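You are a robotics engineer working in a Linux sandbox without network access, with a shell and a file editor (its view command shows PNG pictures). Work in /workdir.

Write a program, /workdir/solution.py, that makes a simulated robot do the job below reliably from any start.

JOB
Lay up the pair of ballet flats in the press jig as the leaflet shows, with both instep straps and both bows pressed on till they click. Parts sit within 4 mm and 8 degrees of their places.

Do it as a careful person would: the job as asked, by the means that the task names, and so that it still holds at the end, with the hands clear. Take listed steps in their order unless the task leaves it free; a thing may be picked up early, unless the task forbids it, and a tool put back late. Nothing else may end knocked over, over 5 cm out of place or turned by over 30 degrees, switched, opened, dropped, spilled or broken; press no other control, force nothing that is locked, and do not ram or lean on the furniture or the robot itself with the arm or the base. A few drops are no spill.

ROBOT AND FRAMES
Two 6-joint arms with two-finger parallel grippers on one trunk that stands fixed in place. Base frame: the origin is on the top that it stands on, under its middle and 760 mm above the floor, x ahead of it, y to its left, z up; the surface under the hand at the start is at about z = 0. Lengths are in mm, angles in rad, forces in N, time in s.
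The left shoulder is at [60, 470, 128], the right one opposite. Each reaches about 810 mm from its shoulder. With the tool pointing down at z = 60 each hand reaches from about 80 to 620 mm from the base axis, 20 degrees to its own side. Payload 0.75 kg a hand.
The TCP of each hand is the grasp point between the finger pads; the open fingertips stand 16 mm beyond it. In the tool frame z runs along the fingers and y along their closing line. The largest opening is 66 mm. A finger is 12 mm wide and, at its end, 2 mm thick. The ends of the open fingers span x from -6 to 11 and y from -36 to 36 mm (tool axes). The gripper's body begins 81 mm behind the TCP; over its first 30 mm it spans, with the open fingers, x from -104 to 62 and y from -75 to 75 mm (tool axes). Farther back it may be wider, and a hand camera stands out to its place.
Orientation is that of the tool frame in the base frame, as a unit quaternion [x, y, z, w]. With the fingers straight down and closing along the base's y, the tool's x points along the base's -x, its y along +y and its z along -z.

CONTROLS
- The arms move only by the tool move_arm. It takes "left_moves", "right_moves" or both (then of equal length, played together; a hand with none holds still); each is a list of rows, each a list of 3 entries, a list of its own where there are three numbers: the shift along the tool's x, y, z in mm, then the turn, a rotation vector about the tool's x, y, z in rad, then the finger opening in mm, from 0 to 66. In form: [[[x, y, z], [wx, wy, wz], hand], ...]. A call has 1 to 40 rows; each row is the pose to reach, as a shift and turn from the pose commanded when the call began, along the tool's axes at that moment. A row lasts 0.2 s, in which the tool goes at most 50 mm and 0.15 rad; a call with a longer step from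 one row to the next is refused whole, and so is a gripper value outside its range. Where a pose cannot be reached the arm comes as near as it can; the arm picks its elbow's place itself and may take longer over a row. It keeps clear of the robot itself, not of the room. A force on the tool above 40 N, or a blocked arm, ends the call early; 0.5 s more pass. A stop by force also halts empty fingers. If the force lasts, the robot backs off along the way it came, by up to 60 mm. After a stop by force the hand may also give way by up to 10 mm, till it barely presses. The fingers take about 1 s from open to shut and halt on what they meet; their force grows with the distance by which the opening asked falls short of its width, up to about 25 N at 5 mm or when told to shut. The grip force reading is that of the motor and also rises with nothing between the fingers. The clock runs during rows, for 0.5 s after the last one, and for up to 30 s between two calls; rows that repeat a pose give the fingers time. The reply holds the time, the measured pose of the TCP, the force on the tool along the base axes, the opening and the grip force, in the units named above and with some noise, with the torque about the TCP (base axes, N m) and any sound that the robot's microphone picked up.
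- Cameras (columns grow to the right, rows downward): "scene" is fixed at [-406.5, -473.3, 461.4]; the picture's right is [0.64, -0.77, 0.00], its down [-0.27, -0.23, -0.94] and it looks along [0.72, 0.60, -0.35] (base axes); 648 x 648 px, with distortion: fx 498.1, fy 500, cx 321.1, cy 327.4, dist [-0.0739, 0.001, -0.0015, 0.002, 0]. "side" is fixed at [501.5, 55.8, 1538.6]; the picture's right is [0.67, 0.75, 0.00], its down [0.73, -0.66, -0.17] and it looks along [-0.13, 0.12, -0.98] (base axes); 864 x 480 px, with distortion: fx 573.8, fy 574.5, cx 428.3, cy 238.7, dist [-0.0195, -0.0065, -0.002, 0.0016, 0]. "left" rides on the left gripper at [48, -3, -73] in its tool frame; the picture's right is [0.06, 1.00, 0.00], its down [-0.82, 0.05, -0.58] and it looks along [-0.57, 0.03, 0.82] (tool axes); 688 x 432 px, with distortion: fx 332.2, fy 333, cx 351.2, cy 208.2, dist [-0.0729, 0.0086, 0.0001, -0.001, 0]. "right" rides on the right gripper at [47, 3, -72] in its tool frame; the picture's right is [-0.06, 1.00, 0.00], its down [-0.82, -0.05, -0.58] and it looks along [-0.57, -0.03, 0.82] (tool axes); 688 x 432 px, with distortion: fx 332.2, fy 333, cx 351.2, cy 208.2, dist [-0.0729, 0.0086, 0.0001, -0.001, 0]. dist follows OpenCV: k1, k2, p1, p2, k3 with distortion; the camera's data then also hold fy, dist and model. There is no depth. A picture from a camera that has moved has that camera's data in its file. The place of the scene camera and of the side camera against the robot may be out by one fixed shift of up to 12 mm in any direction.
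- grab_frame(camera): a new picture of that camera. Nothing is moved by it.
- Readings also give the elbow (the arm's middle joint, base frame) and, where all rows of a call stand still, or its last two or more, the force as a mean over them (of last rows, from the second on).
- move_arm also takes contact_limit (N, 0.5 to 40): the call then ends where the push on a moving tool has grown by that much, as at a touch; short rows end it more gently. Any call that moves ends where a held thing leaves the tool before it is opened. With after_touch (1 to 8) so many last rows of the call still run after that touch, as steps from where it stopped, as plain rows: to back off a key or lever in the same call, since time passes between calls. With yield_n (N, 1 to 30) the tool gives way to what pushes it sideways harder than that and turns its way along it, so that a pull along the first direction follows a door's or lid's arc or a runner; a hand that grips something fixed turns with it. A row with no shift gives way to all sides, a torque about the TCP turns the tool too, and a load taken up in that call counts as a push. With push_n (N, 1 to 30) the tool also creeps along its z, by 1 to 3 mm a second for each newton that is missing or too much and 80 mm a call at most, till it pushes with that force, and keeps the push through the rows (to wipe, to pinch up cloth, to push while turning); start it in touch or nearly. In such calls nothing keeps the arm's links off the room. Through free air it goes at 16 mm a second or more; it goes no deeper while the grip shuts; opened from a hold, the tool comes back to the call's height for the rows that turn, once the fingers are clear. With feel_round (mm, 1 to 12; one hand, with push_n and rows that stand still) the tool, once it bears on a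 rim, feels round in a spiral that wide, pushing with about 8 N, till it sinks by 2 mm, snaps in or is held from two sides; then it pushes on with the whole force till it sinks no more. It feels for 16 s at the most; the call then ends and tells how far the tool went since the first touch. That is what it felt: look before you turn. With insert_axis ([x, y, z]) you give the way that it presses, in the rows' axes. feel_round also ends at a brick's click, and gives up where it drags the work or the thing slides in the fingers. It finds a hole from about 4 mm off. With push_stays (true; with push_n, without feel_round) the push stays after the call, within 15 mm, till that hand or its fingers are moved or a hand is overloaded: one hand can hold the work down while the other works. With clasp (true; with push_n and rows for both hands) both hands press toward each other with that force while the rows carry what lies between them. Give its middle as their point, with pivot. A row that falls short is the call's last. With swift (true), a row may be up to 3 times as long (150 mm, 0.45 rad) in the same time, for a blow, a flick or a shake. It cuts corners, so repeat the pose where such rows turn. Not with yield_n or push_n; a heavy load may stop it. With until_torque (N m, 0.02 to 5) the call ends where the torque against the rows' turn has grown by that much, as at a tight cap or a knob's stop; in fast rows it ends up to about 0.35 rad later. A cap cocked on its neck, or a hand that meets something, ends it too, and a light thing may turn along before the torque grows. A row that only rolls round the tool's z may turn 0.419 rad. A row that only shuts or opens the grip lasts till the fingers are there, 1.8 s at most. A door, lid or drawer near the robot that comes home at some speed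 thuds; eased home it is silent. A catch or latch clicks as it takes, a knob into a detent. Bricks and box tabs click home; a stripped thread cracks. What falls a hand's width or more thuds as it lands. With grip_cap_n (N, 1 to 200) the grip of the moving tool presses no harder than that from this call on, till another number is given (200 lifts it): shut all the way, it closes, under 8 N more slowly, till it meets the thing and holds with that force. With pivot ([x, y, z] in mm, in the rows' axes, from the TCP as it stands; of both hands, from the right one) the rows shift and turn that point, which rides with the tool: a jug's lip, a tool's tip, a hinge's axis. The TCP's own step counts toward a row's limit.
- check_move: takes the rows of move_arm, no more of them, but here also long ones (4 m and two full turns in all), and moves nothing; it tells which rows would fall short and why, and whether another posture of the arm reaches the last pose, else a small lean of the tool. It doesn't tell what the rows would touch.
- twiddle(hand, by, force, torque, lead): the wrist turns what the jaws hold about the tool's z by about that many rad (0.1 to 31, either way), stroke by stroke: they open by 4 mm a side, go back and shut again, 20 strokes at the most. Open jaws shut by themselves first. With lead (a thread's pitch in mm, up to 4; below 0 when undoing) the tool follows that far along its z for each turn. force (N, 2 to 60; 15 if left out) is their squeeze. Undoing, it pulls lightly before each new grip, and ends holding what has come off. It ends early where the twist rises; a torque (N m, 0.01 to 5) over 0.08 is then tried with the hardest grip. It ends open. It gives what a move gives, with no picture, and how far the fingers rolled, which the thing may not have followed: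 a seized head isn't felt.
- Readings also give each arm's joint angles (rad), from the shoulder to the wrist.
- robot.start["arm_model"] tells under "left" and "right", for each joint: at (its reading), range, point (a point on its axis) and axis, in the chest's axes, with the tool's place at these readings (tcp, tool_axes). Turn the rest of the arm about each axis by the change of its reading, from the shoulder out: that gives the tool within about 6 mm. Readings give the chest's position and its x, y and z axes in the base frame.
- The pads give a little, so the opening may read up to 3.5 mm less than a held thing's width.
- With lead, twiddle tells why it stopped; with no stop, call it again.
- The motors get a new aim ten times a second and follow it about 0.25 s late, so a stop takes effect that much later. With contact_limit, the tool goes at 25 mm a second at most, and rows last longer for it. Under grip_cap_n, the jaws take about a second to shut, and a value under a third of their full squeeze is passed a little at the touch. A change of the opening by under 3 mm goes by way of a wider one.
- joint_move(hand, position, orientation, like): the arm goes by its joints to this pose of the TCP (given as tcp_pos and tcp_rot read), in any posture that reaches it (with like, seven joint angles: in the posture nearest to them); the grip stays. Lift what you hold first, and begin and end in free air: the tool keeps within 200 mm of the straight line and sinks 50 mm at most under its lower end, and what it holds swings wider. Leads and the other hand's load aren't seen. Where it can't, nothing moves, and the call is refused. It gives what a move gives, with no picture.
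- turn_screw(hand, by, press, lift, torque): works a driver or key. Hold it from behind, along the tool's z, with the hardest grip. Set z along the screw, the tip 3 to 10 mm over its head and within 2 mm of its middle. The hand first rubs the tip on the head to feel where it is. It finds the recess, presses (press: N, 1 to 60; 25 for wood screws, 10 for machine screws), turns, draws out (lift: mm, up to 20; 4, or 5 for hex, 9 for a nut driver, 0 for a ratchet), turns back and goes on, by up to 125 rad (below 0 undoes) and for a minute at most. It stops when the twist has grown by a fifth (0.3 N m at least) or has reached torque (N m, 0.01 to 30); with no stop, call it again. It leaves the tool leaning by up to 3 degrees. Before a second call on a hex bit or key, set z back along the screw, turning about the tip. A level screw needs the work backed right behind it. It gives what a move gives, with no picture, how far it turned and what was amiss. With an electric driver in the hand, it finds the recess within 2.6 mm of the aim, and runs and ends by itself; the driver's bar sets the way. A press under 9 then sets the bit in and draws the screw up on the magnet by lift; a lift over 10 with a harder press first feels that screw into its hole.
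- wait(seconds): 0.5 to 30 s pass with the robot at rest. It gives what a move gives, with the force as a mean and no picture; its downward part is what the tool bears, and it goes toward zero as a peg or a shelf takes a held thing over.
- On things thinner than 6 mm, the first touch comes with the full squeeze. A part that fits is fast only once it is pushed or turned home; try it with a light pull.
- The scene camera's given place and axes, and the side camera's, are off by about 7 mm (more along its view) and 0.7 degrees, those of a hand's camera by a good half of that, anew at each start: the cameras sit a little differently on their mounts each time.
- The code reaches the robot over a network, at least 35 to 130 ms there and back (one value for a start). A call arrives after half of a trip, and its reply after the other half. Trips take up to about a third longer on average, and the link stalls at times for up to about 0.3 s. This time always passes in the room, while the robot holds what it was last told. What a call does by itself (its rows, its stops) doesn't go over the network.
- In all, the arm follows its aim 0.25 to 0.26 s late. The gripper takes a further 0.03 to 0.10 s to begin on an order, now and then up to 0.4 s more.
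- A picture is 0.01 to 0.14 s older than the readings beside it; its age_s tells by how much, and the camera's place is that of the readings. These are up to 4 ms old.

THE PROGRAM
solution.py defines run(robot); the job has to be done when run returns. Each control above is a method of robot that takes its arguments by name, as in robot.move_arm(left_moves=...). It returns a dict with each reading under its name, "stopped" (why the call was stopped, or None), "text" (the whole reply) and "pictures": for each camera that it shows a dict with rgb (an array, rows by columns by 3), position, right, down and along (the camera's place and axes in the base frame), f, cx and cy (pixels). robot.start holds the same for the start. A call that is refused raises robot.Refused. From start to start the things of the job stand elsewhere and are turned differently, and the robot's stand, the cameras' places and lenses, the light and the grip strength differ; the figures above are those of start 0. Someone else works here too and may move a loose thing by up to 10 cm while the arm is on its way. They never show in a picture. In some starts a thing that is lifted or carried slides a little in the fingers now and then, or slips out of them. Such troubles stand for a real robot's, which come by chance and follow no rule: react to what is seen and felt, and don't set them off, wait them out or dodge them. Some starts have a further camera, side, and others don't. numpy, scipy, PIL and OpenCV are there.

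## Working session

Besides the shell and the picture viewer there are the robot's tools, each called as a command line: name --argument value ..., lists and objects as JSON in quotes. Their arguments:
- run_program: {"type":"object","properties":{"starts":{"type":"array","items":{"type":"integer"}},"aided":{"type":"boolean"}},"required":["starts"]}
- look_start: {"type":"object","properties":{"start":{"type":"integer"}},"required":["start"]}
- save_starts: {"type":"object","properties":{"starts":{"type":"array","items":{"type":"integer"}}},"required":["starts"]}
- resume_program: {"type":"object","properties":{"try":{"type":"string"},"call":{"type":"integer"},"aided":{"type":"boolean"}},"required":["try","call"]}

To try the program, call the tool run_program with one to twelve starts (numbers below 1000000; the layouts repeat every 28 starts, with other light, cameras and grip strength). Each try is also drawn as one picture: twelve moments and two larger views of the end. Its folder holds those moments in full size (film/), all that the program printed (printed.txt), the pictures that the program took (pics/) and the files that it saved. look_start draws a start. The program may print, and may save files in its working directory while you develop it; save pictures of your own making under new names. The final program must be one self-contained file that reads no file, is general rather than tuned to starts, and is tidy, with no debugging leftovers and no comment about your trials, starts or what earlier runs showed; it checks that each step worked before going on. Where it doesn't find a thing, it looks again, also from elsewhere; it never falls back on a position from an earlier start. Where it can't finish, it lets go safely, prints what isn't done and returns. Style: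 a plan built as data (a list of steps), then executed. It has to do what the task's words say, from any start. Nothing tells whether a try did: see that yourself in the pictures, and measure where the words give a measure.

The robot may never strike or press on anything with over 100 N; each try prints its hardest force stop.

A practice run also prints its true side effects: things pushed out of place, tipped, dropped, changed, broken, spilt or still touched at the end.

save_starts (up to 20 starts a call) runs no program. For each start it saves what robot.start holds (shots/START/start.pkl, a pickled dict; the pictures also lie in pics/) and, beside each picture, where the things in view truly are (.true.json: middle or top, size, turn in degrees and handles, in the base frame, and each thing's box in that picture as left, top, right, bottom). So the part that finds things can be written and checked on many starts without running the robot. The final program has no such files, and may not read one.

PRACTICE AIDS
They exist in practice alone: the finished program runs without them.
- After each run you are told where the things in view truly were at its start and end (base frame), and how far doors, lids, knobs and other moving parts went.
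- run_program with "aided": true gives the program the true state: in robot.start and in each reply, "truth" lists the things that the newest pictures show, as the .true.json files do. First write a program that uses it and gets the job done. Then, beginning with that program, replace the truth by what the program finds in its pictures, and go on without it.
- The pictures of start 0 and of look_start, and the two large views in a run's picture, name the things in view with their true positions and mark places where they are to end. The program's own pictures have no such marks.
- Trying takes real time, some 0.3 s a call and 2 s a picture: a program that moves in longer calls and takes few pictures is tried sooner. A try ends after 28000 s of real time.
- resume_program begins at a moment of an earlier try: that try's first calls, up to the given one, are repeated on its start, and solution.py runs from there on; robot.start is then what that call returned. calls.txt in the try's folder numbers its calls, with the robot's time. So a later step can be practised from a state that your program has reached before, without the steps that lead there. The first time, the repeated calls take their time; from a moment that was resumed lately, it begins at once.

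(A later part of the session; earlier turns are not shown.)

View /workdir/v/a.png

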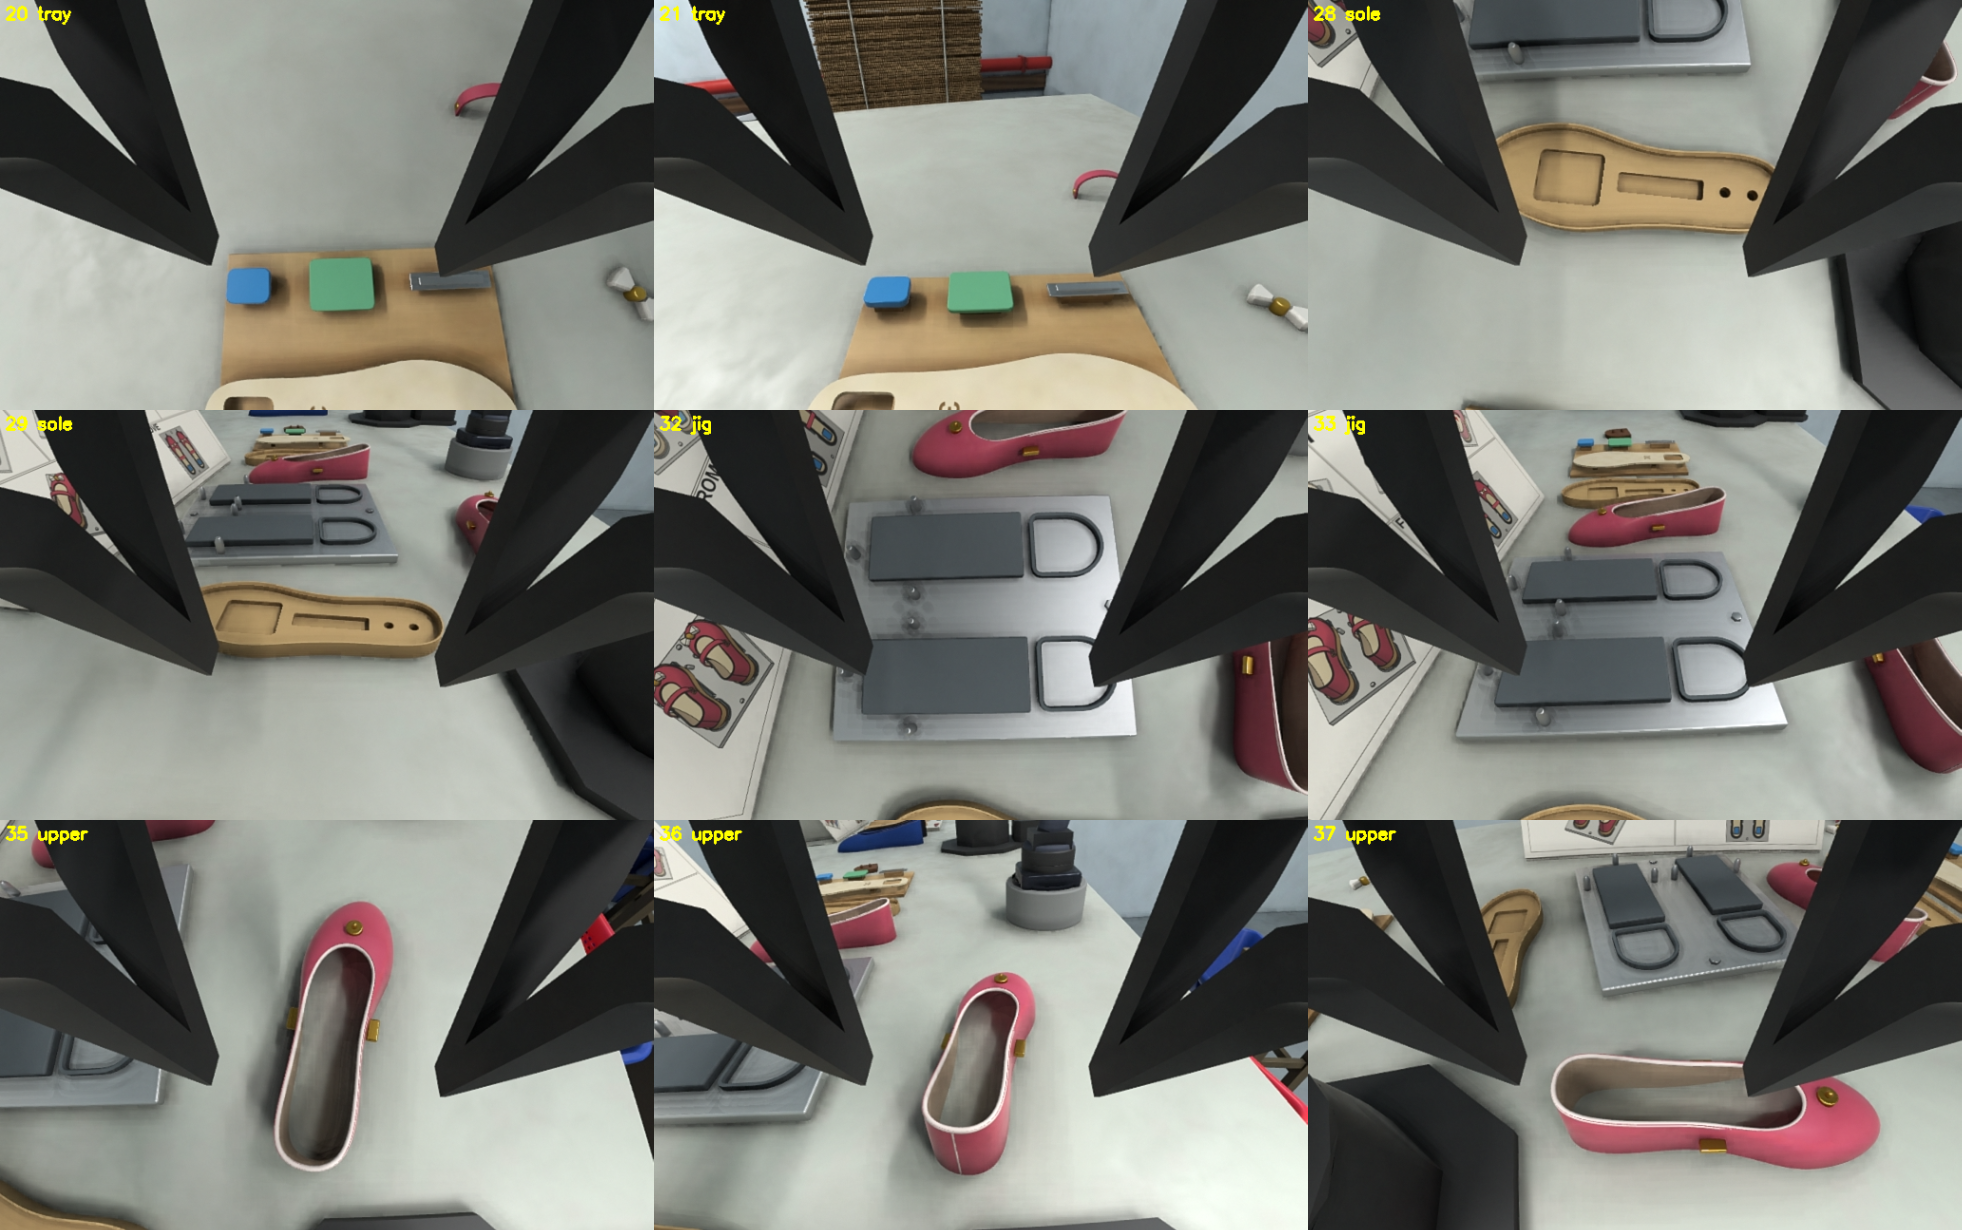

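```bash
cd /workdir; cat > kin0.py <<'EOF'
import numpy as np,pickle
from scipy.spatial.transform import Rotation as Rot
J=[0,1,3,4,5,6]
class Kin:
    def __init__(s,start,h):
        m=start['arm_model'][h]; c=np.array(start['chest position'])*0+[0,0,128]
        s.at=np.array(m['at'])[J]; s.P=np.array(m['point'])[J]+c; a=np.array(m['axis'])[J]; s.A=a/np.linalg.norm(a,axis=1)[:,None]
        s.p=np.array(m['tcp'])+c; s.R=Rot.from_matrix(np.array(m['tool_axes']).T).as_matrix()
    def fk(s,q):
        R=np.eye(3);t=np.zeros(3);ax=[];pt=[]
        for i in range(6):
            ax.append(R@s.A[i]);pt.append(R@s.P[i]+t)
            Ri=Rot.from_rotvec(s.A[i]*(q[i]-s.at[i])).as_matrix()
            t=t+R@(s.P[i]-Ri@s.P[i]);R=R@Ri
        p=R@s.p+t;ax=np.array(ax);pt=np.array(pt)
        return p,R@s.R,np.vstack([np.cross(ax,p-pt).T,ax.T])
    def ik(s,p,R,q):
        q=q.copy()
        for _ in range(20):
            a,B,Jm=s.fk(q);e=np.r_[p-a,Rot.from_matrix(R@B.T).as_rotvec()]
            q+=np.linalg.solve(Jm,e)
        return q
if __name__=='__main__':
  np.set_printoptions(precision=1,suppress=True,linewidth=200)
  d=pickle.load(open('runs/004_start0/log.pkl','rb'))
  K=Kin(d['start'],'left')
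  p0,R0,J0=K.fk(np.zeros(6));print(p0,R0.round(4).tolist(),J0.round(3).tolist())
  prev=None
  for i,(h,p,qq,r) in enumerate(d['moves']):
    if h!='left':continue
    q=np.array(r['left_joint angles'])[J];a,B,Jm=K.fk(q)
    pm=np.array(r['left_tcp_pos']);Rm=Rot.from_quat(r['left_tcp_rot']).as_matrix()
    if i>=5:p=p+[0,54.3,0]
    qc=K.ik(p,Rot.from_quat(qq).as_matrix(),q)
    tau=Jm.T@np.r_[np.array(r['left_wrist_force'])/1000,r['left_moment']]
    if prev is not None and i<45: print(i,pm-a,np.degrees(Rot.from_matrix(Rm@B.T).as_rotvec()),'dq',np.round((q-prev)*1000).astype(int),'e',np.round((qc-q)*1000).astype(int),'tau',tau,'lever',round(np.hypot(*(pm-[60,470,0])[:2])))
    prev=q
  print(d['moves'][4][3]['text'])
EOF
python3 kin0.py
```

```text
[119.6 470.  927.8] [[1.0, 0.0008, -0.0006], [-0.0008, 1.0, -0.0002], [0.0006, 0.0002, 1.0]] [[-0.048, 799.819, 499.838, -0.014, 199.821, 0.026], [-59.589, -0.001, -0.001, 0.015, 0.014, 0.064], [-0.0, -59.589, 0.014, 0.0, -0.014, 0.0], [0.0, 0.0, 0.0, -0.0, -0.0, -0.0], [0.0, 1.0, 1.0, 0.0, 1.0, 0.0], [-1.0, 0.0, 0.0, -1.0, 0.0, -1.0]]
2 [-0.2 -0.2 -0.2] [-0. -0. -0.] dq [ 187  151 -229  -33   86  178] e [ 0 -2  1 -3 -6  1] tau [-0.2  1.2  3.2  0.1  2.  -0. ] lever 506
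3 [-0.2 -0.6  0.1] [-0.   0.1 -0. ] dq [ 148  267 -457  -23  202  126] e [  2  -7  12  -2 -11   5] tau [0.1 1.5 3.3 0.2 3.  0. ] lever 554
4 [-0.1 -0.1 -0.2] [ 0.   0.1 -0.1] dq [  38  194 -366  -10  173   15] e [ 73  57 -65  -6  13  70] tau [-0.1 -0.2  0.5  0.   1.1 -0. ] lever 568
5 [-0.3  0.1 -0.4] [-0.   0.1  0. ] dq [-317 -679 1441   43 -773 -241] e [  4 -27  16  -1  -6   2] tau [ 0.4  0.1 -3.  -0.  -2.  -0. ] lever 431
6 [ 0.1 -0.2  0.6] [-0.  -0.1 -0.1] dq [ 317  238 -380  -43  159  315] e [  1   9 -18  -2   4   2] tau [-0.2  0.3  2.6  0.1  1.8  0. ] lever 503
7 [-0.4  0.2  0.1] [0.1 0.1 0. ] dq [ -90 -660  590  113  195 -114] e [-2  1 -7  2  8 -6] tau [-0.1 -0.1 -2.3 -0.1 -1.7  0. ] lever 291
8 [-0.1 -0.1  0.3] [-0.  -0.1  0. ] dq [0 0 1 0 2 0] e [-2  1 -8  2  6 -6] tau [ 0.3 -0.3 -2.4  0.1 -1.5  0. ] lever 291
9 [ 0.   0.2 -0.1] [0.  0.1 0. ] dq [ -760  1031 -1057   -24   292  -761] e [  3  -8   5 -14  -5  -2] tau [-0.2  1.5  3.4  0.1  2.5 -0. ] lever 505
10 [-0.3  0.7  0.1] [ 0. -0.  0.] dq [ -48 -460  844  110 -877  -94] e [  2 -28   9 -16 -10   7] tau [-0.6  0.4 -2.6 -0.2 -1.8 -0. ] lever 471
11 [ 0.  -0.1 -0.5] [-0.1  0.  -0.1] dq [ 129  123 -256 -245  299 1456] e [  5   5 -10 -12  -1   6] tau [-0.7  0.2  2.6  0.   1.7  0. ] lever 486
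12 [0.1 0.5 0.6] [ 0.1 -0.2  0.1] dq [ -369  -176   480   973  -442 -2741] e [  5   3 -17 -21  -3  17] tau [ 0.6 -0.1  2.  -0.4  1.  -0.1] lever 459
13 [ 0.1 -0.2 -0.1] [0.  0.1 0. ] dq [  -3 -127 -143 -171  222  253] e [  8 -17 -18 -23  -1  18] tau [-0.1  2.   1.1 -0.2 -0.3  0. ] lever 460
14 [-0.5  0.4 -0.1] [-0.  0.  0.] dq [ 110  586 -765 -716  677  945] e [  4   5 -22 -10  13   6] tau [-0.8  1.2  3.3 -0.1  2.2 -0. ] lever 494
15 [0.2 0.3 0.5] [ 0.1 -0.1 -0. ] dq [ -98 -377  697  239 -775 -194] e [  2 -26  -1 -20  -3  12] tau [ 0.1  0.2 -2.9  0.1 -1.8 -0.1] lever 470
16 [ 0.2 -0.5  0.3] [ 0.  -0.  -0.1] dq [ 131   63 -156 -307  199 1511] e [  8   7 -21 -16  12  14] tau [-0.2  0.8  2.8  0.2  1.5  0. ] lever 477
17 [-0.3  0.1 -0.2] [-0.   0.1  0.1] dq [ -40 -222  545  -44 -808 -719] e [ -1 -19   4 -46  -6  37] tau [ 0.4  1.5 -1.   0.1 -0.5  0.1] lever 454
18 [0.3 0.1 0.6] [-0.  -0.1  0.1] dq [  -4 -186 -143  108  335 -120] e [  3 -23 -11 -19   3  13] tau [ 0.4  1.8  1.2  0.1  0.1 -0.1] lever 454
19 [-0.  -0.5  0. ] [-0.1  0.1 -0.1] dq [ -295   967 -1482   -68  1307  -815] e [  4  22 -66 -18  36  -8] tau [-0.4  1.6  3.   0.1  3.  -0. ] lever 541
20 [ 0.4 -0.1 -0.1] [ 0.1  0.1 -0.2] dq [  -7 -430  824   53 -710 1365] e [ 10 -30  -1 -23  -3  14] tau [ 0.7  0.3 -3.3  0.2 -2.6  0. ] lever 520
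21 [-0.4 -0.1 -0.6] [-0.1  0.2 -0. ] dq [ 161 -180  462 -594 -473  600] e [  5 -22   0 -24   3  15] tau [ 0.6  0.5 -2.5 -0.2 -1.5  0.1] lever 500
22 [-0.1  0.2  0.2] [-0.1 -0.1  0.1] dq [ -358    74  -265  1011   283 -2288] e [  4  -6 -13 -12   2   6] tau [ 0.5  0.2  2.1 -0.2  1.3 -0. ] lever 511
23 [-0.2  0.4  0.8] [-0. -0.  0.] dq [ 318  309 -550 -651  516 2766] e [  6  -4 -12 -15   7   9] tau [-0.9  1.1  3.1  0.1  2.4 -0. ] lever 540
24 [0.2 0.2 0.1] [-0.1  0.  -0. ] dq [   0    0 -241   -2  238  -78] e [  6  -7 -23 -18   9   0] tau [-0.1  1.5  2.   0.4  1.3  0. ] lever 540
25 [-0.1 -0.   0.2] [ 0.  -0.   0.1] dq [  -35  -779  1142   208  -201 -2236] e [ 10 -17   1 -15   5   8] tau [ 0.4  0.4 -2.1  0.1 -1.8 -0. ] lever 303
26 [-0.3 -0.1  0.2] [-0.  -0.1  0.1] dq [-175   11   -9  291   -2 1169] e [  5 -23   5  -8  -8  11] tau [-0.4 -0.  -2.4 -0.1 -1.3 -0. ] lever 307
27 [ 0.2 -0.2  0.1] [-0.  -0.   0.1] dq [ 582 -379  484 -518 -422  763] e [ 14  -7   2 -21   3  14] tau [ 0.4  0.2 -1.8  0.  -1.1  0.1] lever 254
28 [-0.1  0.1  0.2] [-0. -0. -0.] dq [ -962   -87    83   717   -31 -2665] e [ 12  -2 -19 -15   3  22] tau [ 0.6  0.2  1.7 -0.   0.7 -0. ] lever 236
29 [ 0.1 -0.2 -0.4] [-0.   0.  -0.1] dq [ -4 -18 -49  -8  71  24] e [ 16  -7 -19 -19  -1  25] tau [-0.2  0.8  1.1 -0.2 -0.2  0. ] lever 236
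30 [-0.2  0.2 -0.1] [-0.1  0.  -0. ] dq [ 573  782 -635 -437  126  730] e [  6   3 -26 -17  15  10] tau [-0.1  0.8  2.9  0.2  1.4  0. ] lever 385
31 [0.1 0.8 0.6] [ 0.1 -0.1  0. ] dq [  79 -279  449 -195 -583 1288] e [  9 -18   3 -30  -4  26] tau [-0.1  0.6 -1.8 -0.1 -1.1  0.1] lever 366
32 [-0.5  0.2 -0.1] [-0.   0.1 -0. ] dq [   0 -131 -145   61  270  -91] e [  9 -15 -12 -21   4  14] tau [-0.3  1.4  1.  -0.1 -0.1 -0. ] lever 364
33 [0.  0.2 0.5] [ 0.1 -0.   0. ] dq [ -301   192     3    98   201 -1400] e [  6  -3 -11 -18   7  17] tau [-0.1  0.1  1.7  0.1  0.9  0. ] lever 317
34 [ 0.1 -0.2 -0.1] [ 0.1  0.  -0.1] dq [  -7 -316  421  -16 -558 1090] e [ 12 -13   0 -39  -1  36] tau [-0.1 -0.4 -2.3 -0.  -1.   0.1] lever 292
35 [0.1 0.1 0.1] [ 0.  -0.   0.1] dq [  -5 -153 -168   38  324  -62] e [ 17  -7 -15 -28   2  31] tau [-0.1  1.2  1.3 -0.1  0.1 -0. ] lever 290
36 [0.1 0.1 0. ] [0.1 0.1 0. ] dq [ 880  310 -213  128  561 -212] e [  9   7 -14   0  10   5] tau [-0.1  0.3  1.9 -0.2  0.7 -0. ] lever 244
37 [-0.3  0.1 -0.3] [-0.   0.1 -0. ] dq [  333  -183   185  -353  -180 -1114] e [ 12  -1  -1 -10   2   3] tau [ 0.1  0.1 -1.6 -0.1 -1.   0.1] lever 234
38 [-0.1  0.   0.1] [-0. -0.  0.] dq [-763  -31   62  587 -105 -995] e [ 5  6 -5 -7  3 12] tau [ 0.2 -0.2  0.4 -0.1  0.2 -0. ] lever 232
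39 [-0.  -0.1  0.3] [ 0.1 -0.1  0. ] dq [ 576 -456  300 -337 -197 2297] e [ 19   8  -2 -13   2  15] tau [-0.2 -0.5 -2.  -0.2 -1.   0. ] lever 180
40 [-0.1  0.3 -0.4] [0.1 0.1 0. ] dq [   6  -47 -117    0  174   -5] e [ 13  11 -13  -7   0   5] tau [ 0.   0.5  1.  -0.  -0.1 -0. ] lever 176
41 [-0.1 -0.2 -0.4] [0.  0.1 0.1] dq [ 324  935 -896  253  501  296] e [  6  12 -14   3   5   1] tau [ 0.4  0.4  2.3 -0.2  1.1  0. ] lever 344
42 [-0.3 -0.1  0.1] [-0.1  0.  -0.1] dq [  278   -17    39  -416   -28 -1270] e [  0 -17   8   1 -10  -8] tau [ 0.3  0.2 -2.5 -0.1 -1.5  0. ] lever 340
43 [-0.2  0.1  0.1] [0.  0.  0.1] dq [-456 -367  441  400 -413 -531] e [-4 -1 -1 -1 -6 -1] tau [ 0.   0.2 -1.8  0.2 -1.1 -0. ] lever 290
44 [ 0.1 -0.3  0.3] [-0.  -0.1 -0.2] dq [ 253 -270  259 -133 -192 1081] e [ 1  7 -8  2  0 -4] tau [-0.2 -0.3 -2.2 -0.  -1.   0. ] lever 248
clock: 8.7
left_tcp_pos: [509.9, 122.5, 200.6]
left_tcp_rot: [0.003, 0.996, 0.001, 0.085]
left_wrist_force: [-4.8, 4.1, -0.7]
left_moment: [-0.15, -0.11, -0.04]
left_gripper_width: 65.8
left_gripper_force: 0.1
left_joint angles: [0.696, 0.883, 0.0, 0.257, -0.115, 1.869, 0.649]
left_elbow: [266.4, 298.6, 271.6]
left hand out of reach, approached as far as the arm can: row 1 (row 1: the arm is stretched; short by 16.0 mm and 0.0 rad)
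right_tcp_pos: [300.3, -300.3, 247.3]
right_tcp_rot: [0.001, 1.0, 0.006, -0.001]
right_wrist_force: [4.6, 3.1, 1.7]
right_moment: [0.06, -0.14, -0.05]
right_gripper_width: 66.1
right_gripper_force: 0.0
right_joint angles: [0.607, -0.218, 0.0, 1.744, 0.01, 1.609, 0.609]
right_elbow: [56.5, -472.0, 434.7]
left joints allow a turn about the tool's z of: [3.665, -2.269]
chest position: [0.1, -0.0, 128.0]
chest axes: [[1.0, 0.0, 0.0], [0.0, 1.0, 0.0], [0.0, 0.0, 1.0]]
```

```bash
cd /workdir; cat > devlib.py <<'EOF'
import numpy as np, time, pickle, os, sys
from scipy.spatial.transform import Rotation as Rot
import cv2
np.set_printoptions(precision=1,suppress=True,linewidth=200)
D = Rot.from_quat([0,1,0,0])
JI=[0,1,3,4,5,6]
def ori(yaw=0, tilt=0, roll=0):
    return Rot.from_euler('z', yaw, degrees=True)*Rot.from_euler('y', -tilt, degrees=True)*Rot.from_euler('x', roll, degrees=True)*D
def Rz(a): c,s=np.cos(a),np.sin(a); return np.array([[c,-s,0],[s,c,0],[0,0,1]])
def Ry(a): c,s=np.cos(a),np.sin(a); return np.array([[c,0,s],[0,1,0],[-s,0,c]])
SG={'left':-1,'right':1}
def fk(h,q):
    g=SG[h]; R=Rz(g*q[0])@Ry(q[1]); p=np.array([60,-470*g,128.])+R@[60,0,300]
    R=R@Ry(q[2]); p=p+R[:,2]*300
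    R=R@Rz(g*q[3])@Ry(q[4])@Rz(g*q[5])
    return p+R[:,2]*200,R
def ik(h,p,R):
    g=SG[h]; w=p-R[:,2]*200-[60,-470*g,128.]
    a=np.arctan2(w[1],w[0]); r=np.hypot(w[0],w[1]); d=np.hypot(r,w[2]); L=np.hypot(60,300); b=np.arctan2(60,300)
    c=(d*d-L*L-300**2)/(2*L*300)
    if abs(c)>1: return None
    e=np.arccos(c); q2=np.arctan2(r,w[2])-np.arctan2(300*np.sin(e),L+300*np.cos(e))-b; q3=e+b
    M=(Rz(a)@Ry(q2+q3)).T@R
    return np.array([g*a,q2,q3,g*np.arctan2(M[1,2],M[0,2]),np.arccos(np.clip(M[2,2],-1,1)),g*np.arctan2(M[2,1],-M[2,0])])
CAM = {'left':(np.array([48,-3,-73.]),np.array([-0.57,0.03,0.82])),'right':(np.array([47,3,-72.]),np.array([-0.57,-0.03,0.82]))}
class Dev:
    def __init__(s, robot):
        s.robot=robot; s.r=robot.start; s.log=[]; s.moves=[]
        s.cmd = {h: (np.array(robot.start[h+'_tcp_pos']), Rot.from_quat(robot.start[h+'_tcp_rot'])) for h in ('left','right')}
        s.w={h:66 for h in s.cmd}; s.quiet=False
    def pose(s,h): return np.array(s.r[h+'_tcp_pos']), Rot.from_quat(s.r[h+'_tcp_rot'])
    def note(s,h,kind):
        r=s.r; p,R=s.cmd[h]; pm,Rm=s.pose(h)
        s.moves.append((h,np.array(p,float),R.as_quat(),{k:v for k,v in r.items() if k not in('pictures','truth')},kind))
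        extra=[l for l in r['text'].split('\n') if not l.startswith(('left_','right_','chest','clock','left joints','right joints'))]
        if not s.quiet or extra: print(f"{r['clock']:.1f} {kind} {h} cmd {np.round(p,1)} err {np.round(pm-p,1)} rot {np.round(np.degrees((Rm*R.inv()).as_rotvec()),1)} F {r[h+'_wrist_force']} w {r[h+'_gripper_width']} g {r[h+'_gripper_force']}", r['stopped'] or '', *extra)
        return r
    def ok(s,h,p,R):
        q=ik(h,np.array(p,float),R.as_matrix())
        return q is not None and q[1]<1.2 and 0.3<q[2]<3.05 and q[4]<2.17 and abs(q[5])<3.0 and abs(q[0])<3
    def go(s, h, p, R, w=None, step=40, hold=1, **kw):
        if not s.ok(h,p,R): print('unreachable',p); return None
        if w is None: w=s.w[h]
        s.w[h]=w
        p0, R0 = s.cmd[h]
        d = R0.inv().apply(np.array(p)-p0); rv = (R0.inv()*R).as_rotvec()
        n = int(max(np.linalg.norm(d)/step, np.linalg.norm(rv)/0.14))+1
        rows = [[list(d*(i+1)/n), list(rv*(i+1)/n), w] for i in range(n)]
        rows += [rows[-1]]*hold
        s.r = s.robot.move_arm(**{h+'_moves': rows}, **kw)
        s.cmd[h] = (np.array(p,float), R)
        return s.note(h,'go')
    def jm(s,h,p,R):
        if not s.ok(h,p,R): print('unreachable',p); return None
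        q=ik(h,np.array(p,float),R.as_matrix())
        s.r=s.robot.joint_move(hand=h,position=[float(x) for x in p],orientation=list(R.as_quat()),like=list(np.insert(q,2,0)))
        s.cmd[h] = (np.array(p,float), R)
        return s.note(h,'jm')
    def wait(s,h,t):
        s.r=s.robot.wait(seconds=t); return s.note(h,'wait')
    def look(s,c,tag=''):
        r = s.robot.grab_frame(camera=c)
        e=dict(cam=c,tag=tag,pic=r['pictures'][c],truth=r.get('truth'),read={k:v for k,v in s.r.items() if k not in('pictures','truth')})
        s.log.append(e); return e
    def view(s,h,target,dist,yaw,tilt,tag='',off=12,jm=False):
        R=ori(yaw,tilt); c,a=CAM[h]
        ray=Rot.from_euler('y',off,degrees=True).apply(a/np.linalg.norm(a))
        p=np.array(target)-R.apply(c+ray*dist)
        if (s.jm if jm else s.go)(h,p,R): return s.look(h,tag)
    def save(s):
        pickle.dump(dict(log=s.log,moves=s.moves,start={k:v for k,v in s.robot.start.items() if k!='pictures'}),open('log.pkl','wb'))
EOF
cat devlib.py > solution.py; cat >> solution.py <<'EOF'
def run(robot):
    d=Dev(robot); h='left'
    d.jm('right',[300,-400,250],ori())
    for p in ([320,45,90],[300,300,90]):
        d.quiet=False
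        d.jm(h,p,ori()); d.wait(h,0.5); d.wait(h,2)
        d.go(h,p,ori()); 
        q0=ik(h,np.array(p,float),ori().as_matrix())
        d.quiet=True
        for k in list(range(1,8))+list(range(6,-8,-1))+list(range(-6,1)):
            pp,R=fk(h,q0+k*0.004*np.array([1,1,-1,1,1,1])); d.go(h,pp,Rot.from_matrix(R),hold=0)
        d.quiet=False
        d.wait(h,2)
        d.jm(h,np.array(p)+[0,0,20],ori()); d.wait(h,1)
        d.jm(h,np.array(p)+[0,0,18],ori()); d.wait(h,1)
        d.jm(h,np.array(p)+[0,0,0],ori()); d.wait(h,1)
    d.save()
EOF
```

```text
(no output)
```

run_program --starts '[27]'

```text
start 27: the program ran to its end; ended at 81 s after 79 calls; force stops 0; side effects: none; picture: runs/005_start27/film.png
truly, at the start (base frame, mm): low heel middle [453.0, 272.0, 7.0], turned 170.0 degrees; left cup sole middle [299.0, 212.0, 7.0], turned 85.0 degrees; steel shank middle [365.0, 423.0, 17.0], turned -85.0 degrees; forefoot cushion middle [292.0, 417.0, 17.0], turned -85.0 degrees; left insole middle [307.0, 338.0, 17.0], turned -85.0 degrees; gel heel pad middle [230.0, 411.0, 18.0], turned -85.0 degrees; left pink upper middle [163.0, 47.0, 22.0], turned 170.0 degrees; low heel middle [496.0, -281.0, 7.0], turned -5.0 degrees; right cup sole middle [280.0, -240.0, 7.0], turned -82.0 degrees; steel shank middle [228.0, -435.0, 17.0], turned -86.0 degrees; forefoot cushion middle [301.0, -429.0, 17.0], turned -86.0 degrees; right insole middle [277.0, -351.0, 17.0], turned -86.0 degrees; gel heel pad middle [363.0, -424.0, 18.0], turned -86.0 degrees; right pink upper middle [137.0, -139.0, 22.0], turned -88.0 degrees; instep strap middle [517.0, 380.0, 15.0], turned 74.0 degrees; white bow middle [581.0, 301.0, 5.0], turned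 -107.0 degrees
truly, at the end (base frame, mm): low heel middle [453.0, 272.0, 7.0], turned 170.0 degrees; left cup sole middle [299.0, 212.0, 7.0], turned 85.0 degrees; steel shank middle [365.0, 423.0, 17.0], turned -85.0 degrees; forefoot cushion middle [292.0, 417.0, 17.0], turned -85.0 degrees; left insole middle [307.0, 338.0, 17.0], turned -85.0 degrees; gel heel pad middle [230.0, 411.0, 18.0], turned -85.0 degrees; left pink upper middle [163.0, 47.0, 22.0], turned 170.0 degrees; low heel middle [496.0, -281.0, 7.0], turned -5.0 degrees; right cup sole middle [280.0, -240.0, 7.0], turned -82.0 degrees; steel shank middle [228.0, -435.0, 17.0], turned -86.0 degrees; forefoot cushion middle [301.0, -429.0, 17.0], turned -86.0 degrees; right insole middle [277.0, -351.0, 17.0], turned -86.0 degrees; gel heel pad middle [363.0, -424.0, 18.0], turned -86.0 degrees; right pink upper middle [137.0, -139.0, 22.0], turned -88.0 degrees; instep strap middle [517.0, 380.0, 15.0], turned 74.0 degrees; white bow middle [581.0, 301.0, 5.0], turned -107.0 degrees
 250.] err [ 1.   1.6 -3.5] rot [-0.3  0.9  0. ] F [5.5, 2.4, 4.0] w 66.1 g 0.0 
2.7 jm left cmd [320.  45.  90.] err [-1.8  2.  -4.7] rot [ 0.8  0.7 -0.2] F [-2.5, 2.4, 0.5] w 66.1 g 0.0 
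3.9 wait left cmd [320.  45.  90.] err [-2.1  2.  -5.2] rot [ 0.9  0.7 -0.2] F [-2.2, 2.9, 1.6] w 66.1 g 0.2 
6.5 wait left cmd [320.  45.  90.] err [-2.   1.9 -5.5] rot [ 0.9  0.7 -0.2] F [-2.8, 2.5, 1.6] w 66.1 g 0.1 
7.5 go left cmd [320.  45.  90.] err [-2.   1.9 -5.7] rot [ 0.9  0.7 -0.2] F [-1.8, 3.0, 0.3] w 66.1 g 0.0 
33.6 wait left cmd [320.  45.  90.] err [-0.2  4.  -7.1] rot [ 0.9  0.5 -0.1] F [-5.6, 7.6, -0.9] w 66.1 g 0.0 
34.5 jm left cmd [320.  45. 110.] err [ -0.3   3.6 -14.3] rot [ 1.5  0.9 -0.1] F [-2.3, 4.4, -3.1] w 66.1 g 0.0 
36.1 wait left cmd [320.  45. 110.] err [ -0.3   3.4 -13.8] rot [ 1.5  0.9 -0.1] F [-2.3, 3.9, -3.7] w 66.1 g 0.1 
37.0 jm left cmd [320.  45. 108.] err [ -0.2   3.4 -11.5] rot [ 1.5  0.9 -0.1] F [2.8, -3.7, 0.5] w 66.1 g 0.1 
38.6 wait left cmd [320.  45. 108.] err [ -0.2   3.4 -11.5] rot [ 1.5  0.9 -0.1] F [2.6, -4.1, 0.9] w 66.1 g 0.0 
39.5 jm left cmd [320.  45.  90.] err [ 0.6  1.5 -2.8] rot [ 0.6  0.3 -0.1] F [1.0, -1.3, 3.1] w 66.1 g 0.1 
41.1 wait left cmd [320.  45.  90.] err [ 0.6  1.7 -3.3] rot [ 0.6  0.3 -0.1] F [0.1, -1.3, 2.9] w 66.1 g 0.1 
43.0 jm left cmd [300. 300.  90.] err [-1.3 -0.2 -5.9] rot [ 0.8  1.1 -0.1] F [5.3, -3.7, 0.1] w 66.1 g 0.1 
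44.1 wait left cmd [300. 300.  90.] err [-2.1  0.1 -6. ] rot [ 0.8  1.1 -0.1] F [5.6, -5.3, -0.8] w 66.1 g 0.1 
46.7 wait left cmd [300. 300.  90.] err [-2.3  0.3 -6.1] rot [ 0.8  1.1 -0.1] F [5.5, -4.1, -1.3] w 66.1 g 0.1 
47.7 go left cmd [300. 300.  90.] err [-2.3  0.4 -6.1] rot [ 0.7  1.1 -0.1] F [4.8, -3.6, -1.4] w 66.1 g 0.1 
73.8 wait left cmd [300. 300.  90.] err [-2.7  2.6 -4.4] rot [0.5 0.6 0.2] F [-2.9, 1.9, 0.2] w 66.1 g 0.1 
74.8 jm left cmd [300. 300. 110.] err [-3.3  3.1 -9.4] rot [0.9 1.1 0.1] F [0.1, -0.7, -4.3] w 66.1 g 0.0 
76.3 wait left cmd [300. 300. 110.] err [-3.   2.9 -8.8] rot [0.9 1.1 0.1] F [0.5, -0.8, -4.7] w 66.1 g 0.0 
77.2 jm left cmd [300. 300. 108.] err [-2.9  2.8 -6.6] rot [0.9 1.1 0.1] F [0.6, -1.4, -1.2] w 66.1 g 0.0 
78.8 wait left cmd [300. 300. 108.] err [-2.8  2.7 -6.5] rot [0.9 1.  0.1] F [1.1, -1.9, -1.7] w 66.1 g 0.0 
79.7 jm left cmd [300. 300.  90.] err [-0.3  0.7  0. ] rot [0.2 0.1 0.1] F [0.3, -0.5, 3.5] w 66.1 g 0.1 
81.3 wait left cmd [300. 300.  90.] err [-0.7  1.3 -1.2] rot [0.2 0.1 0.1] F [1.2, -0.6, 3.6] w 66.1 g 0.1
```

```bash
cd /workdir; python3 - <<'EOF'
from devlib import *
d=pickle.load(open('runs/005_start27/log.pkl','rb'))
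q0=None
for i,(h,p,qq,r,k) in enumerate(d['moves']):
    if h!='left':continue
    q=np.array(r['left_joint angles'])[JI]
    qc=ik(h,p,Rot.from_quat(qq).as_matrix())
    qm=ik(h,np.array(r['left_tcp_pos']),Rot.from_quat(r['left_tcp_rot']).as_matrix())
    if q0 is None or i==40: q0=qc
    if i<40 or i%2==0: print(i,k,'cmd',np.round((qc-q0)*1000).astype(int),'q',np.round((q-q0)*1000).astype(int),'e',np.round((qc-q)*1000).astype(int),np.round((qc-qm)*1000,1),r['left_wrist_force'])
EOF
```

```text
1 jm cmd [0 0 0 0 0 0] q [-1 10  1  3  8 -6] e [  1 -10  -1  -3  -8   6] [ 0.2 -7.6 -3.2 -3.  -7.4  4.8] [-2.5, 2.4, 0.5]
2 wait cmd [0 0 0 0 0 0] q [-1 12  1  3  8 -4] e [  1 -12  -1  -3  -8   4] [-0.8 -8.7 -3.1 -1.9 -8.1  3.7] [-2.2, 2.9, 1.6]
3 wait cmd [0 0 0 0 0 0] q [-1 12  1  3  8 -4] e [  1 -12  -1  -3  -8   4] [-0.7 -9.5 -2.8 -1.9 -7.6  3.7] [-2.8, 2.5, 1.6]
4 go cmd [0 0 0 0 0 0] q [-1 12  1  3  8 -4] e [  1 -12  -1  -3  -8   4] [-0.7 -9.6 -3.2 -1.9 -7.1  3.7] [-1.8, 3.0, 0.3]
5 go cmd [ 4  4 -4  4  4  4] q [ 1 12  1  3  7  1] e [ 3 -8 -5  1 -3  3] [ 2.8 -5.9 -6.8  1.  -1.6  3.4] [-1.4, 1.7, 1.9]
6 go cmd [ 8  8 -8  8  8  8] q [ 6 17  1  3  3  4] e [ 2 -9 -9  5  5  4] [  1.6  -5.2 -12.3   5.9   5.6   2.1] [-3.9, 6.2, 0.1]
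7 go cmd [ 12  12 -12  12  12  12] q [ 6 19  1 12  5  6] e [  6  -7 -13   0   7   6] [  4.5  -5.6 -12.6   1.1   5.2   2.9] [-2.0, 2.2, 1.5]
8 go cmd [ 16  16 -16  16  16  16] q [15 24  0 12 10 13] e [  1  -8 -16   4   6   3] [  1.1  -5.8 -15.4   4.5   5.    1.6] [-5.1, 8.8, 0.1]
9 go cmd [ 20  20 -20  20  20  20] q [ 16  33 -11  19  21  15] e [  4 -13  -9   1  -1   5] [  3.2  -8.8 -11.3   1.8  -0.5   5.1] [-5.0, 9.1, -0.6]
10 go cmd [ 24  24 -24  24  24  24] q [ 22  33 -11  19  21  18] e [  2  -9 -13   5   3   6] [  1.1  -5.3 -15.4   5.6   4.2   5.1] [-5.4, 8.5, -0.7]
11 go cmd [ 28  28 -28  28  28  28] q [ 23  34 -11  28  21  25] e [  5  -6 -17   0   7   3] [  3.5  -3.7 -18.6   1.3   7.5   1.3] [-4.0, 7.1, 0.0]
12 go cmd [ 24  24 -24  24  24  24] q [ 23  34 -13  28  22  25] e [  1 -10 -11  -4   2  -1] [ -0.6  -7.9 -13.7  -2.7   2.8  -2.8] [-5.2, 8.8, -1.2]
13 go cmd [ 20  20 -20  20  20  20] q [ 22  34 -13  21  26  25] e [ -2 -14  -7  -1  -6  -5] [ -3.2 -12.2  -7.7  -0.1  -6.1  -6.9] [-2.1, 4.0, -0.7]
14 go cmd [ 16  16 -16  16  16  16] q [ 18  34 -14  16  24  20] e [ -2 -18  -2   0  -8  -4] [ -3.7 -16.2  -3.9   1.4  -6.9  -4.6] [-0.1, 1.0, 0.9]
15 go cmd [ 12  12 -12  12  12  12] q [15 34 -6 12 10 16] e [ -3 -22  -6   0   2  -4] [ -2.7 -20.2  -8.    1.8   1.9  -6.4] [5.4, -7.8, 1.0]
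16 go cmd [ 8  8 -8  8  8  8] q [ 9 34 -4 12  8 13] e [ -1 -26  -4  -4   0  -5] [ -2.1 -24.8  -4.3  -2.   -1.3  -5.9] [4.6, -8.2, 0.9]
17 go cmd [ 4  4 -4  4  4  4] q [ 6 34 -4  7  5  3] e [ -2 -30   0  -3  -1   1] [ -3.  -27.7  -2.4  -3.3  -0.5   0.6] [5.5, -8.6, 0.7]
18 go cmd [0 0 0 0 0 0] q [ 4 34  1  3  1  1] e [ -4 -34  -1  -3  -1  -1] [ -4.4 -31.1  -3.6  -1.6  -1.3  -2. ] [6.4, -11.2, -0.8]
19 go cmd [-4 -4  4 -4 -4 -4] q [-3 33  7  3  1 -4] e [ -1 -37  -3  -7  -5   0] [ -1.6 -34.2  -4.8  -6.   -3.8  -1.2] [7.2, -11.7, 0.4]
20 go cmd [-8 -8  8 -8 -8 -8] q [-6 26 15 -2 -9 -8] e [ -2 -34  -7  -6   1   0] [ -2.8 -32.1  -7.   -5.1  -0.1  -1.5] [6.7, -11.7, -0.2]
21 go cmd [-12 -12  12 -12 -12 -12] q [-10  22  19  -5 -14 -11] e [ -2 -34  -7  -7   2  -1] [ -1.9 -31.6  -8.5  -4.8   1.9  -1.7] [6.4, -11.8, -0.2]
22 go cmd [-16 -16  16 -16 -16 -16] q [-17  17  22  -9 -16 -17] e [  1 -33  -6  -7   0   1] [  0.  -30.6  -7.5  -7.3   1.4  -0.1] [8.0, -11.2, -0.4]
23 go cmd [-20 -20  20 -20 -20 -20] q [-20  14  24 -16 -21 -20] e [  0 -34  -4  -4   1   0] [ -0.7 -32.4  -5.9  -4.3   2.   -0.6] [7.4, -11.0, -1.5]
24 go cmd [-24 -24  24 -24 -24 -24] q [-24  14  26 -17 -23 -22] e [  0 -38  -2  -7  -1  -2] [ -0.4 -34.8  -4.   -6.5  -0.4  -2.7] [2.7, -5.7, -2.4]
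25 go cmd [-28 -28  28 -28 -28 -28] q [-29  10  28 -19 -25 -27] e [  1 -38   0  -9  -3  -1] [  0.4 -35.2  -0.7  -8.1  -3.5  -2.4] [7.3, -11.0, -0.5]
26 go cmd [-24 -24  24 -24 -24 -24] q [-29   8  31 -21 -28 -25] e [  5 -32  -7  -3   4   1] [  4.1 -29.8  -8.1  -4.1   2.6   1.2] [6.3, -9.6, 1.4]
27 go cmd [-20 -20  20 -20 -20 -20] q [-25   8  28 -19 -18 -24] e [  5 -28  -8  -1  -2   4] [  4.7 -25.2  -8.    0.3  -2.6   1.8] [-1.9, 3.9, -2.7]
28 go cmd [-16 -16  16 -16 -16 -16] q [-18   7  26 -19 -16 -17] e [  2 -23 -10   3   0   1] [  1.5 -20.5 -12.6   4.2   1.1  -1.4] [-0.1, 3.2, -2.1]
29 go cmd [-12 -12  12 -12 -12 -12] q [-17   7  26 -10 -13 -13] e [  5 -19 -14  -2   1   1] [  4.2 -16.  -16.6  -2.7   2.6  -0.1] [-2.0, 4.8, -4.2]
30 go cmd [-8 -8  8 -8 -8 -8] q [-13   7  26  -9 -13 -13] e [  5 -15 -18   1   5   5] [  4.4 -12.7 -17.3   1.2   4.    4.2] [-3.2, 4.7, -2.2]
31 go cmd [-4 -4  4 -4 -4 -4] q [ -6   7  24  -9 -13  -6] e [  2 -11 -20   5   9   2] [  2.1  -7.7 -23.3   4.   10.7   2.2] [-3.5, 5.1, -2.1]
32 go cmd [0 0 0 0 0 0] q [-4  8 14  0 -2 -6] e [  4  -8 -14   0   2   6] [  3.4  -5.2 -15.9   1.6   3.3   5. ] [-6.0, 9.2, -1.5]
33 wait cmd [0 0 0 0 0 0] q [-3  8 12  0 -2 -6] e [  3  -8 -12   0   2   6] [  3.2  -6.2 -13.8   1.6   2.2   4.9] [-5.6, 7.6, -0.9]
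34 jm cmd [  0 -14 -44   0  58   0] q [ -3  10 -34   0  55  -6] e [  3 -24  -9   0   3   6] [  3.3 -20.6 -13.8   0.1   3.9   5.2] [-2.3, 4.4, -3.1]
35 wait cmd [  0 -14 -44   0  58   0] q [ -3  10 -35   0  57  -6] e [  3 -24  -8   0   1   6] [  3.  -20.9 -11.6   0.    2.    5. ] [-2.3, 3.9, -3.7]
36 jm cmd [  0 -13 -39   0  52   0] q [ -3  10 -35   0  57  -6] e [  3 -23  -4   0  -5   6] [  3.2 -19.6  -6.    0.   -4.9   5.2] [2.8, -3.7, 0.5]
37 wait cmd [  0 -13 -39   0  52   0] q [ -3   8 -35   0  57  -6] e [  3 -21  -4   0  -5   6] [  3.2 -19.6  -6.    0.   -4.9   5.2] [2.6, -4.1, 0.9]
38 jm cmd [0 0 0 0 0 0] q [-3 10 -4  0  7 -6] e [  3 -10   4   0  -7   6] [ 2.5 -7.3  2.9  0.1 -7.2  4.5] [1.0, -1.3, 3.1]
39 wait cmd [0 0 0 0 0 0] q [-3 10 -2  0  7 -6] e [  3 -10   2   0  -7   6] [ 2.8 -7.1  0.8  0.1 -5.4  4.7] [0.1, -1.3, 2.9]
40 jm cmd [0 0 0 0 0 0] q [ 4 26 -3  2  4  0] e [ -4 -26   3  -2  -4   0] [ -3.  -22.4   2.6  -0.2  -4.6  -0.9] [5.3, -3.7, 0.1]
42 wait cmd [0 0 0 0 0 0] q [ 2 22  0  2  3 -2] e [ -2 -22   0  -2  -3   2] [ -3.6 -19.4  -1.7  -0.2  -3.4  -1.5] [5.5, -4.1, -1.3]
44 go cmd [ 4  4 -4  4  4  4] q [ 4 20  2  2  3  0] e [  0 -16  -6   2   1   4] [  0.4 -14.1  -6.7   1.9   1.6   3.4] [4.2, -2.0, -1.0]
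46 go cmd [ 12  12 -12  12  12  12] q [12 20  2  9  6 14] e [  0  -8 -14   3   6  -2] [  0.4  -4.8 -15.1   3.3   7.8  -1.4] [0.6, -0.1, -1.7]
48 go cmd [ 20  20 -20  20  20  20] q [23 22 -5 12 17 23] e [ -3  -2 -15   8   3  -3] [ -1.6  -0.5 -15.6   7.4   4.5  -3.6] [-4.6, 4.0, -1.2]
50 go cmd [ 28  28 -28  28  28  28] q [ 26  31 -14  23  25  30] e [  2  -3 -14   5   3  -2] [  2.5  -1.4 -14.5   4.    2.4  -0.2] [-3.1, 3.8, -0.8]
52 go cmd [ 20  20 -20  20  20  20] q [ 21  31 -14  24  24  23] e [ -1 -11  -6  -4  -4  -3] [-1.4 -9.5 -6.8 -4.3 -2.6 -4. ] [-0.3, -2.0, 0.6]
54 go cmd [ 12  12 -12  12  12  12] q [ 16  31 -12  16  17  12] e [ -4 -19   0  -4  -5   0] [ -2.9 -16.6  -1.1  -4.8  -4.1  -2.9] [4.2, -2.6, 1.5]
56 go cmd [ 4  4 -4  4  4  4] q [ 9 24  0  9  3 11] e [ -5 -20  -4  -5   1  -7] [ -5.9 -16.9  -5.5  -2.9   1.1  -8.6] [5.7, -4.8, 0.2]
58 go cmd [-4 -4  4 -4 -4 -4] q [-3 20  2  2  1 -5] e [ -1 -24   2  -6  -5   1] [  0.5 -23.    1.2  -5.9  -5.4   1.5] [5.6, -4.3, -0.3]
60 go cmd [-12 -12  12 -12 -12 -12] q [ -7   8  12 -12  -8  -9] e [ -5 -20   0   0  -4  -3] [ -4.4 -18.6  -2.    0.4  -3.8  -4.4] [5.4, -4.6, -0.7]
62 go cmd [-20 -20  20 -20 -20 -20] q [-19   0  23 -14 -17 -17] e [ -1 -20  -3  -6  -3  -3] [ -0.9 -17.1  -3.5  -6.   -2.9  -3.7] [5.3, -4.5, 0.1]
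64 go cmd [-28 -28  28 -28 -28 -28] q [-30  -9  32 -21 -27 -31] e [  2 -19  -4  -7  -1   3] [  1.2 -16.7  -4.9  -6.3   0.3   2.4] [5.9, -4.2, -0.6]
66 go cmd [-20 -20  20 -20 -20 -20] q [-26  -9  32 -17 -24 -28] e [  6 -11 -12  -3   4   8] [  6.8  -8.3 -13.3  -4.    4.3   8.9] [-2.5, 1.6, -2.3]
68 go cmd [-12 -12  12 -12 -12 -12] q [-16  -4  23 -14 -13 -14] e [  4  -8 -11   2   1   2] [  3.7  -5.4 -11.3   1.9   1.3   1. ] [-3.7, 2.1, -2.2]
70 go cmd [-4 -4  4 -4 -4 -4] q [ -3   0  19 -10  -8  -5] e [ -1  -4 -15   6   4   1] [ -0.   -2.5 -15.3   7.8   4.1  -1.7] [-4.6, 2.9, -1.7]
72 wait cmd [0 0 0 0 0 0] q [ 0  6 12 -2 -4  4] e [  0  -6 -12   2   4  -4] [  1.4  -4.  -12.3   0.8   3.6  -3. ] [-2.9, 1.9, 0.2]
74 wait cmd [  0 -31 -40   0  71   0] q [  0 -13 -26  -2  65   0] e [  0 -18 -14   2   6   0] [  1.1 -16.3 -15.    1.6   5.7  -1.6] [0.5, -0.8, -4.7]
76 wait cmd [  0 -28 -36   0  64   0] q [  0 -14 -26  -2  65   0] e [  0 -14 -10   2  -1   0] [  0.2 -12.8 -10.3   2.9  -0.9  -3. ] [1.1, -1.9, -1.7]
78 wait cmd [0 0 0 0 0 0] q [ 0  3  4 -2 -1  0] e [ 0 -3 -4  2  1  0] [ 0.8 -0.4 -4.1  2.4  0.6 -2.3] [1.2, -0.6, 3.6]
```

```bash
cd /workdir; cat devlib.py > solution.py; cat >> solution.py <<'EOF'
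def run(robot):
    d=Dev(robot); h='left'; d.quiet=True
    d.jm('right',[300,-400,250],ori())
    def series(h,name,t,views,off=16):
        p=d.cmd[h][0].copy(); p[2]=max(p[2],150); d.go(h,p,d.cmd[h][1])
        for dist,yaw,tilt in views: d.view(h,t,dist,yaw,tilt,name,off=off)
    series(h,'jig',[320,0,10],[(280,0,-10),(200,0,-15),(200,0,10),(170,-20,0),(230,-45,10),(230,-90,0),(190,-90,15),(250,-90,35),(230,-135,10),(220,-170,5)],off=8)
    series(h,'upper',[163,47,22],[(210,-100,-15),(170,-100,0),(170,-100,35),(170,-55,30),(190,-10,-15),(160,-10,10),(160,-10,40),(170,40,10),(180,80,-10)])
    series(h,'upper',[163,47,22],[(190,0,0),(190,-100,0),(170,-150,20),(170,-190,10)])
    series(h,'sole',[299,212,7],[(190,-180,-10),(170,-130,15),(170,-90,-15),(150,-90,10),(160,-90,35),(200,0,-20),(160,0,20),(170,60,0),(160,90,20)])
    series(h,'insole',[307,338,17],[(170,90,-15),(150,90,15),(190,0,-20),(160,0,20),(170,-90,-15),(150,-90,20)])
    series(h,'small',[295,418,17],[(160,-90,-15),(140,-90,20),(160,-90,45),(170,0,-10),(150,0,25),(150,90,0),(150,90,40)])
    series(h,'heel',[453,272,7],[(130,0,-15),(125,0,20),(125,-90,10),(135,-90,42),(125,90,10)])
    series(h,'strap',[517,380,15],[(150,75,-10),(140,75,20),(140,75,40),(145,-15,0),(145,-15,35),(140,-105,10),(140,-105,40),(140,-170,20)])
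    series(h,'bow',[581,301,5],[(125,-17,0),(125,-17,25),(135,-17,45),(125,40,10),(125,73,30)])
    d.jm('left',[300,400,250],ori())
    h='right'
    series(h,'jig',[320,0,10],[(280,0,-10),(200,0,-15),(200,0,10),(170,20,0),(230,45,10),(230,90,0),(190,90,15),(230,135,10)],off=8)
    series(h,'rupper',[137,-139,22],[(210,0,-15),(170,0,10),(170,90,0),(170,90,35)])
    series(h,'rsole',[280,-240,7],[(170,90,-15),(190,0,-20),(160,0,20),(170,-90,-15)])
    series(h,'rinsole',[285,-380,17],[(190,-90,-15),(200,0,-20),(170,0,20),(170,90,-15)])
    d.save()
EOF
```

```text
(no output)
```

run_program --starts '[27]' --aided true

```text
start 27: the program ran to its end; ended at 216 s after 180 calls; force stops 0; side effects: none; picture: runs/006_start27/film.png
truly, at the start (base frame, mm): low heel middle [453.0, 272.0, 7.0], turned 170.0 degrees; left cup sole middle [299.0, 212.0, 7.0], turned 85.0 degrees; steel shank middle [365.0, 423.0, 17.0], turned -85.0 degrees; forefoot cushion middle [292.0, 417.0, 17.0], turned -85.0 degrees; left insole middle [307.0, 338.0, 17.0], turned -85.0 degrees; gel heel pad middle [230.0, 411.0, 18.0], turned -85.0 degrees; left pink upper middle [163.0, 47.0, 22.0], turned 170.0 degrees; low heel middle [496.0, -281.0, 7.0], turned -5.0 degrees; right cup sole middle [280.0, -240.0, 7.0], turned -82.0 degrees; steel shank middle [228.0, -435.0, 17.0], turned -86.0 degrees; forefoot cushion middle [301.0, -429.0, 17.0], turned -86.0 degrees; right insole middle [277.0, -351.0, 17.0], turned -86.0 degrees; gel heel pad middle [363.0, -424.0, 18.0], turned -86.0 degrees; right pink upper middle [137.0, -139.0, 22.0], turned -88.0 degrees; instep strap middle [517.0, 380.0, 15.0], turned 74.0 degrees; white bow middle [581.0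, 301.0, 5.0], turned -107.0 degrees
truly, at the end (base frame, mm): low heel middle [453.0, 272.0, 7.0], turned 170.0 degrees; left cup sole middle [299.0, 212.0, 7.0], turned 85.0 degrees; steel shank middle [365.0, 423.0, 17.0], turned -85.0 degrees; forefoot cushion middle [292.0, 417.0, 17.0], turned -85.0 degrees; left insole middle [307.0, 338.0, 17.0], turned -85.0 degrees; gel heel pad middle [230.0, 411.0, 18.0], turned -85.0 degrees; left pink upper middle [163.0, 47.0, 22.0], turned 170.0 degrees; low heel middle [496.0, -281.0, 7.0], turned -5.0 degrees; right cup sole middle [280.0, -240.0, 7.0], turned -82.0 degrees; steel shank middle [228.0, -435.0, 17.0], turned -86.0 degrees; forefoot cushion middle [301.0, -429.0, 17.0], turned -86.0 degrees; right insole middle [277.0, -351.0, 17.0], turned -86.0 degrees; gel heel pad middle [363.0, -424.0, 18.0], turned -86.0 degrees; right pink upper middle [137.0, -139.0, 22.0], turned -88.0 degrees; instep strap middle [517.0, 380.0, 15.0], turned 74.0 degrees; white bow middle [581.0, 301.0, 5.0], turned -107.0 degrees
unreachable [380.1  14.3 150. ]
```

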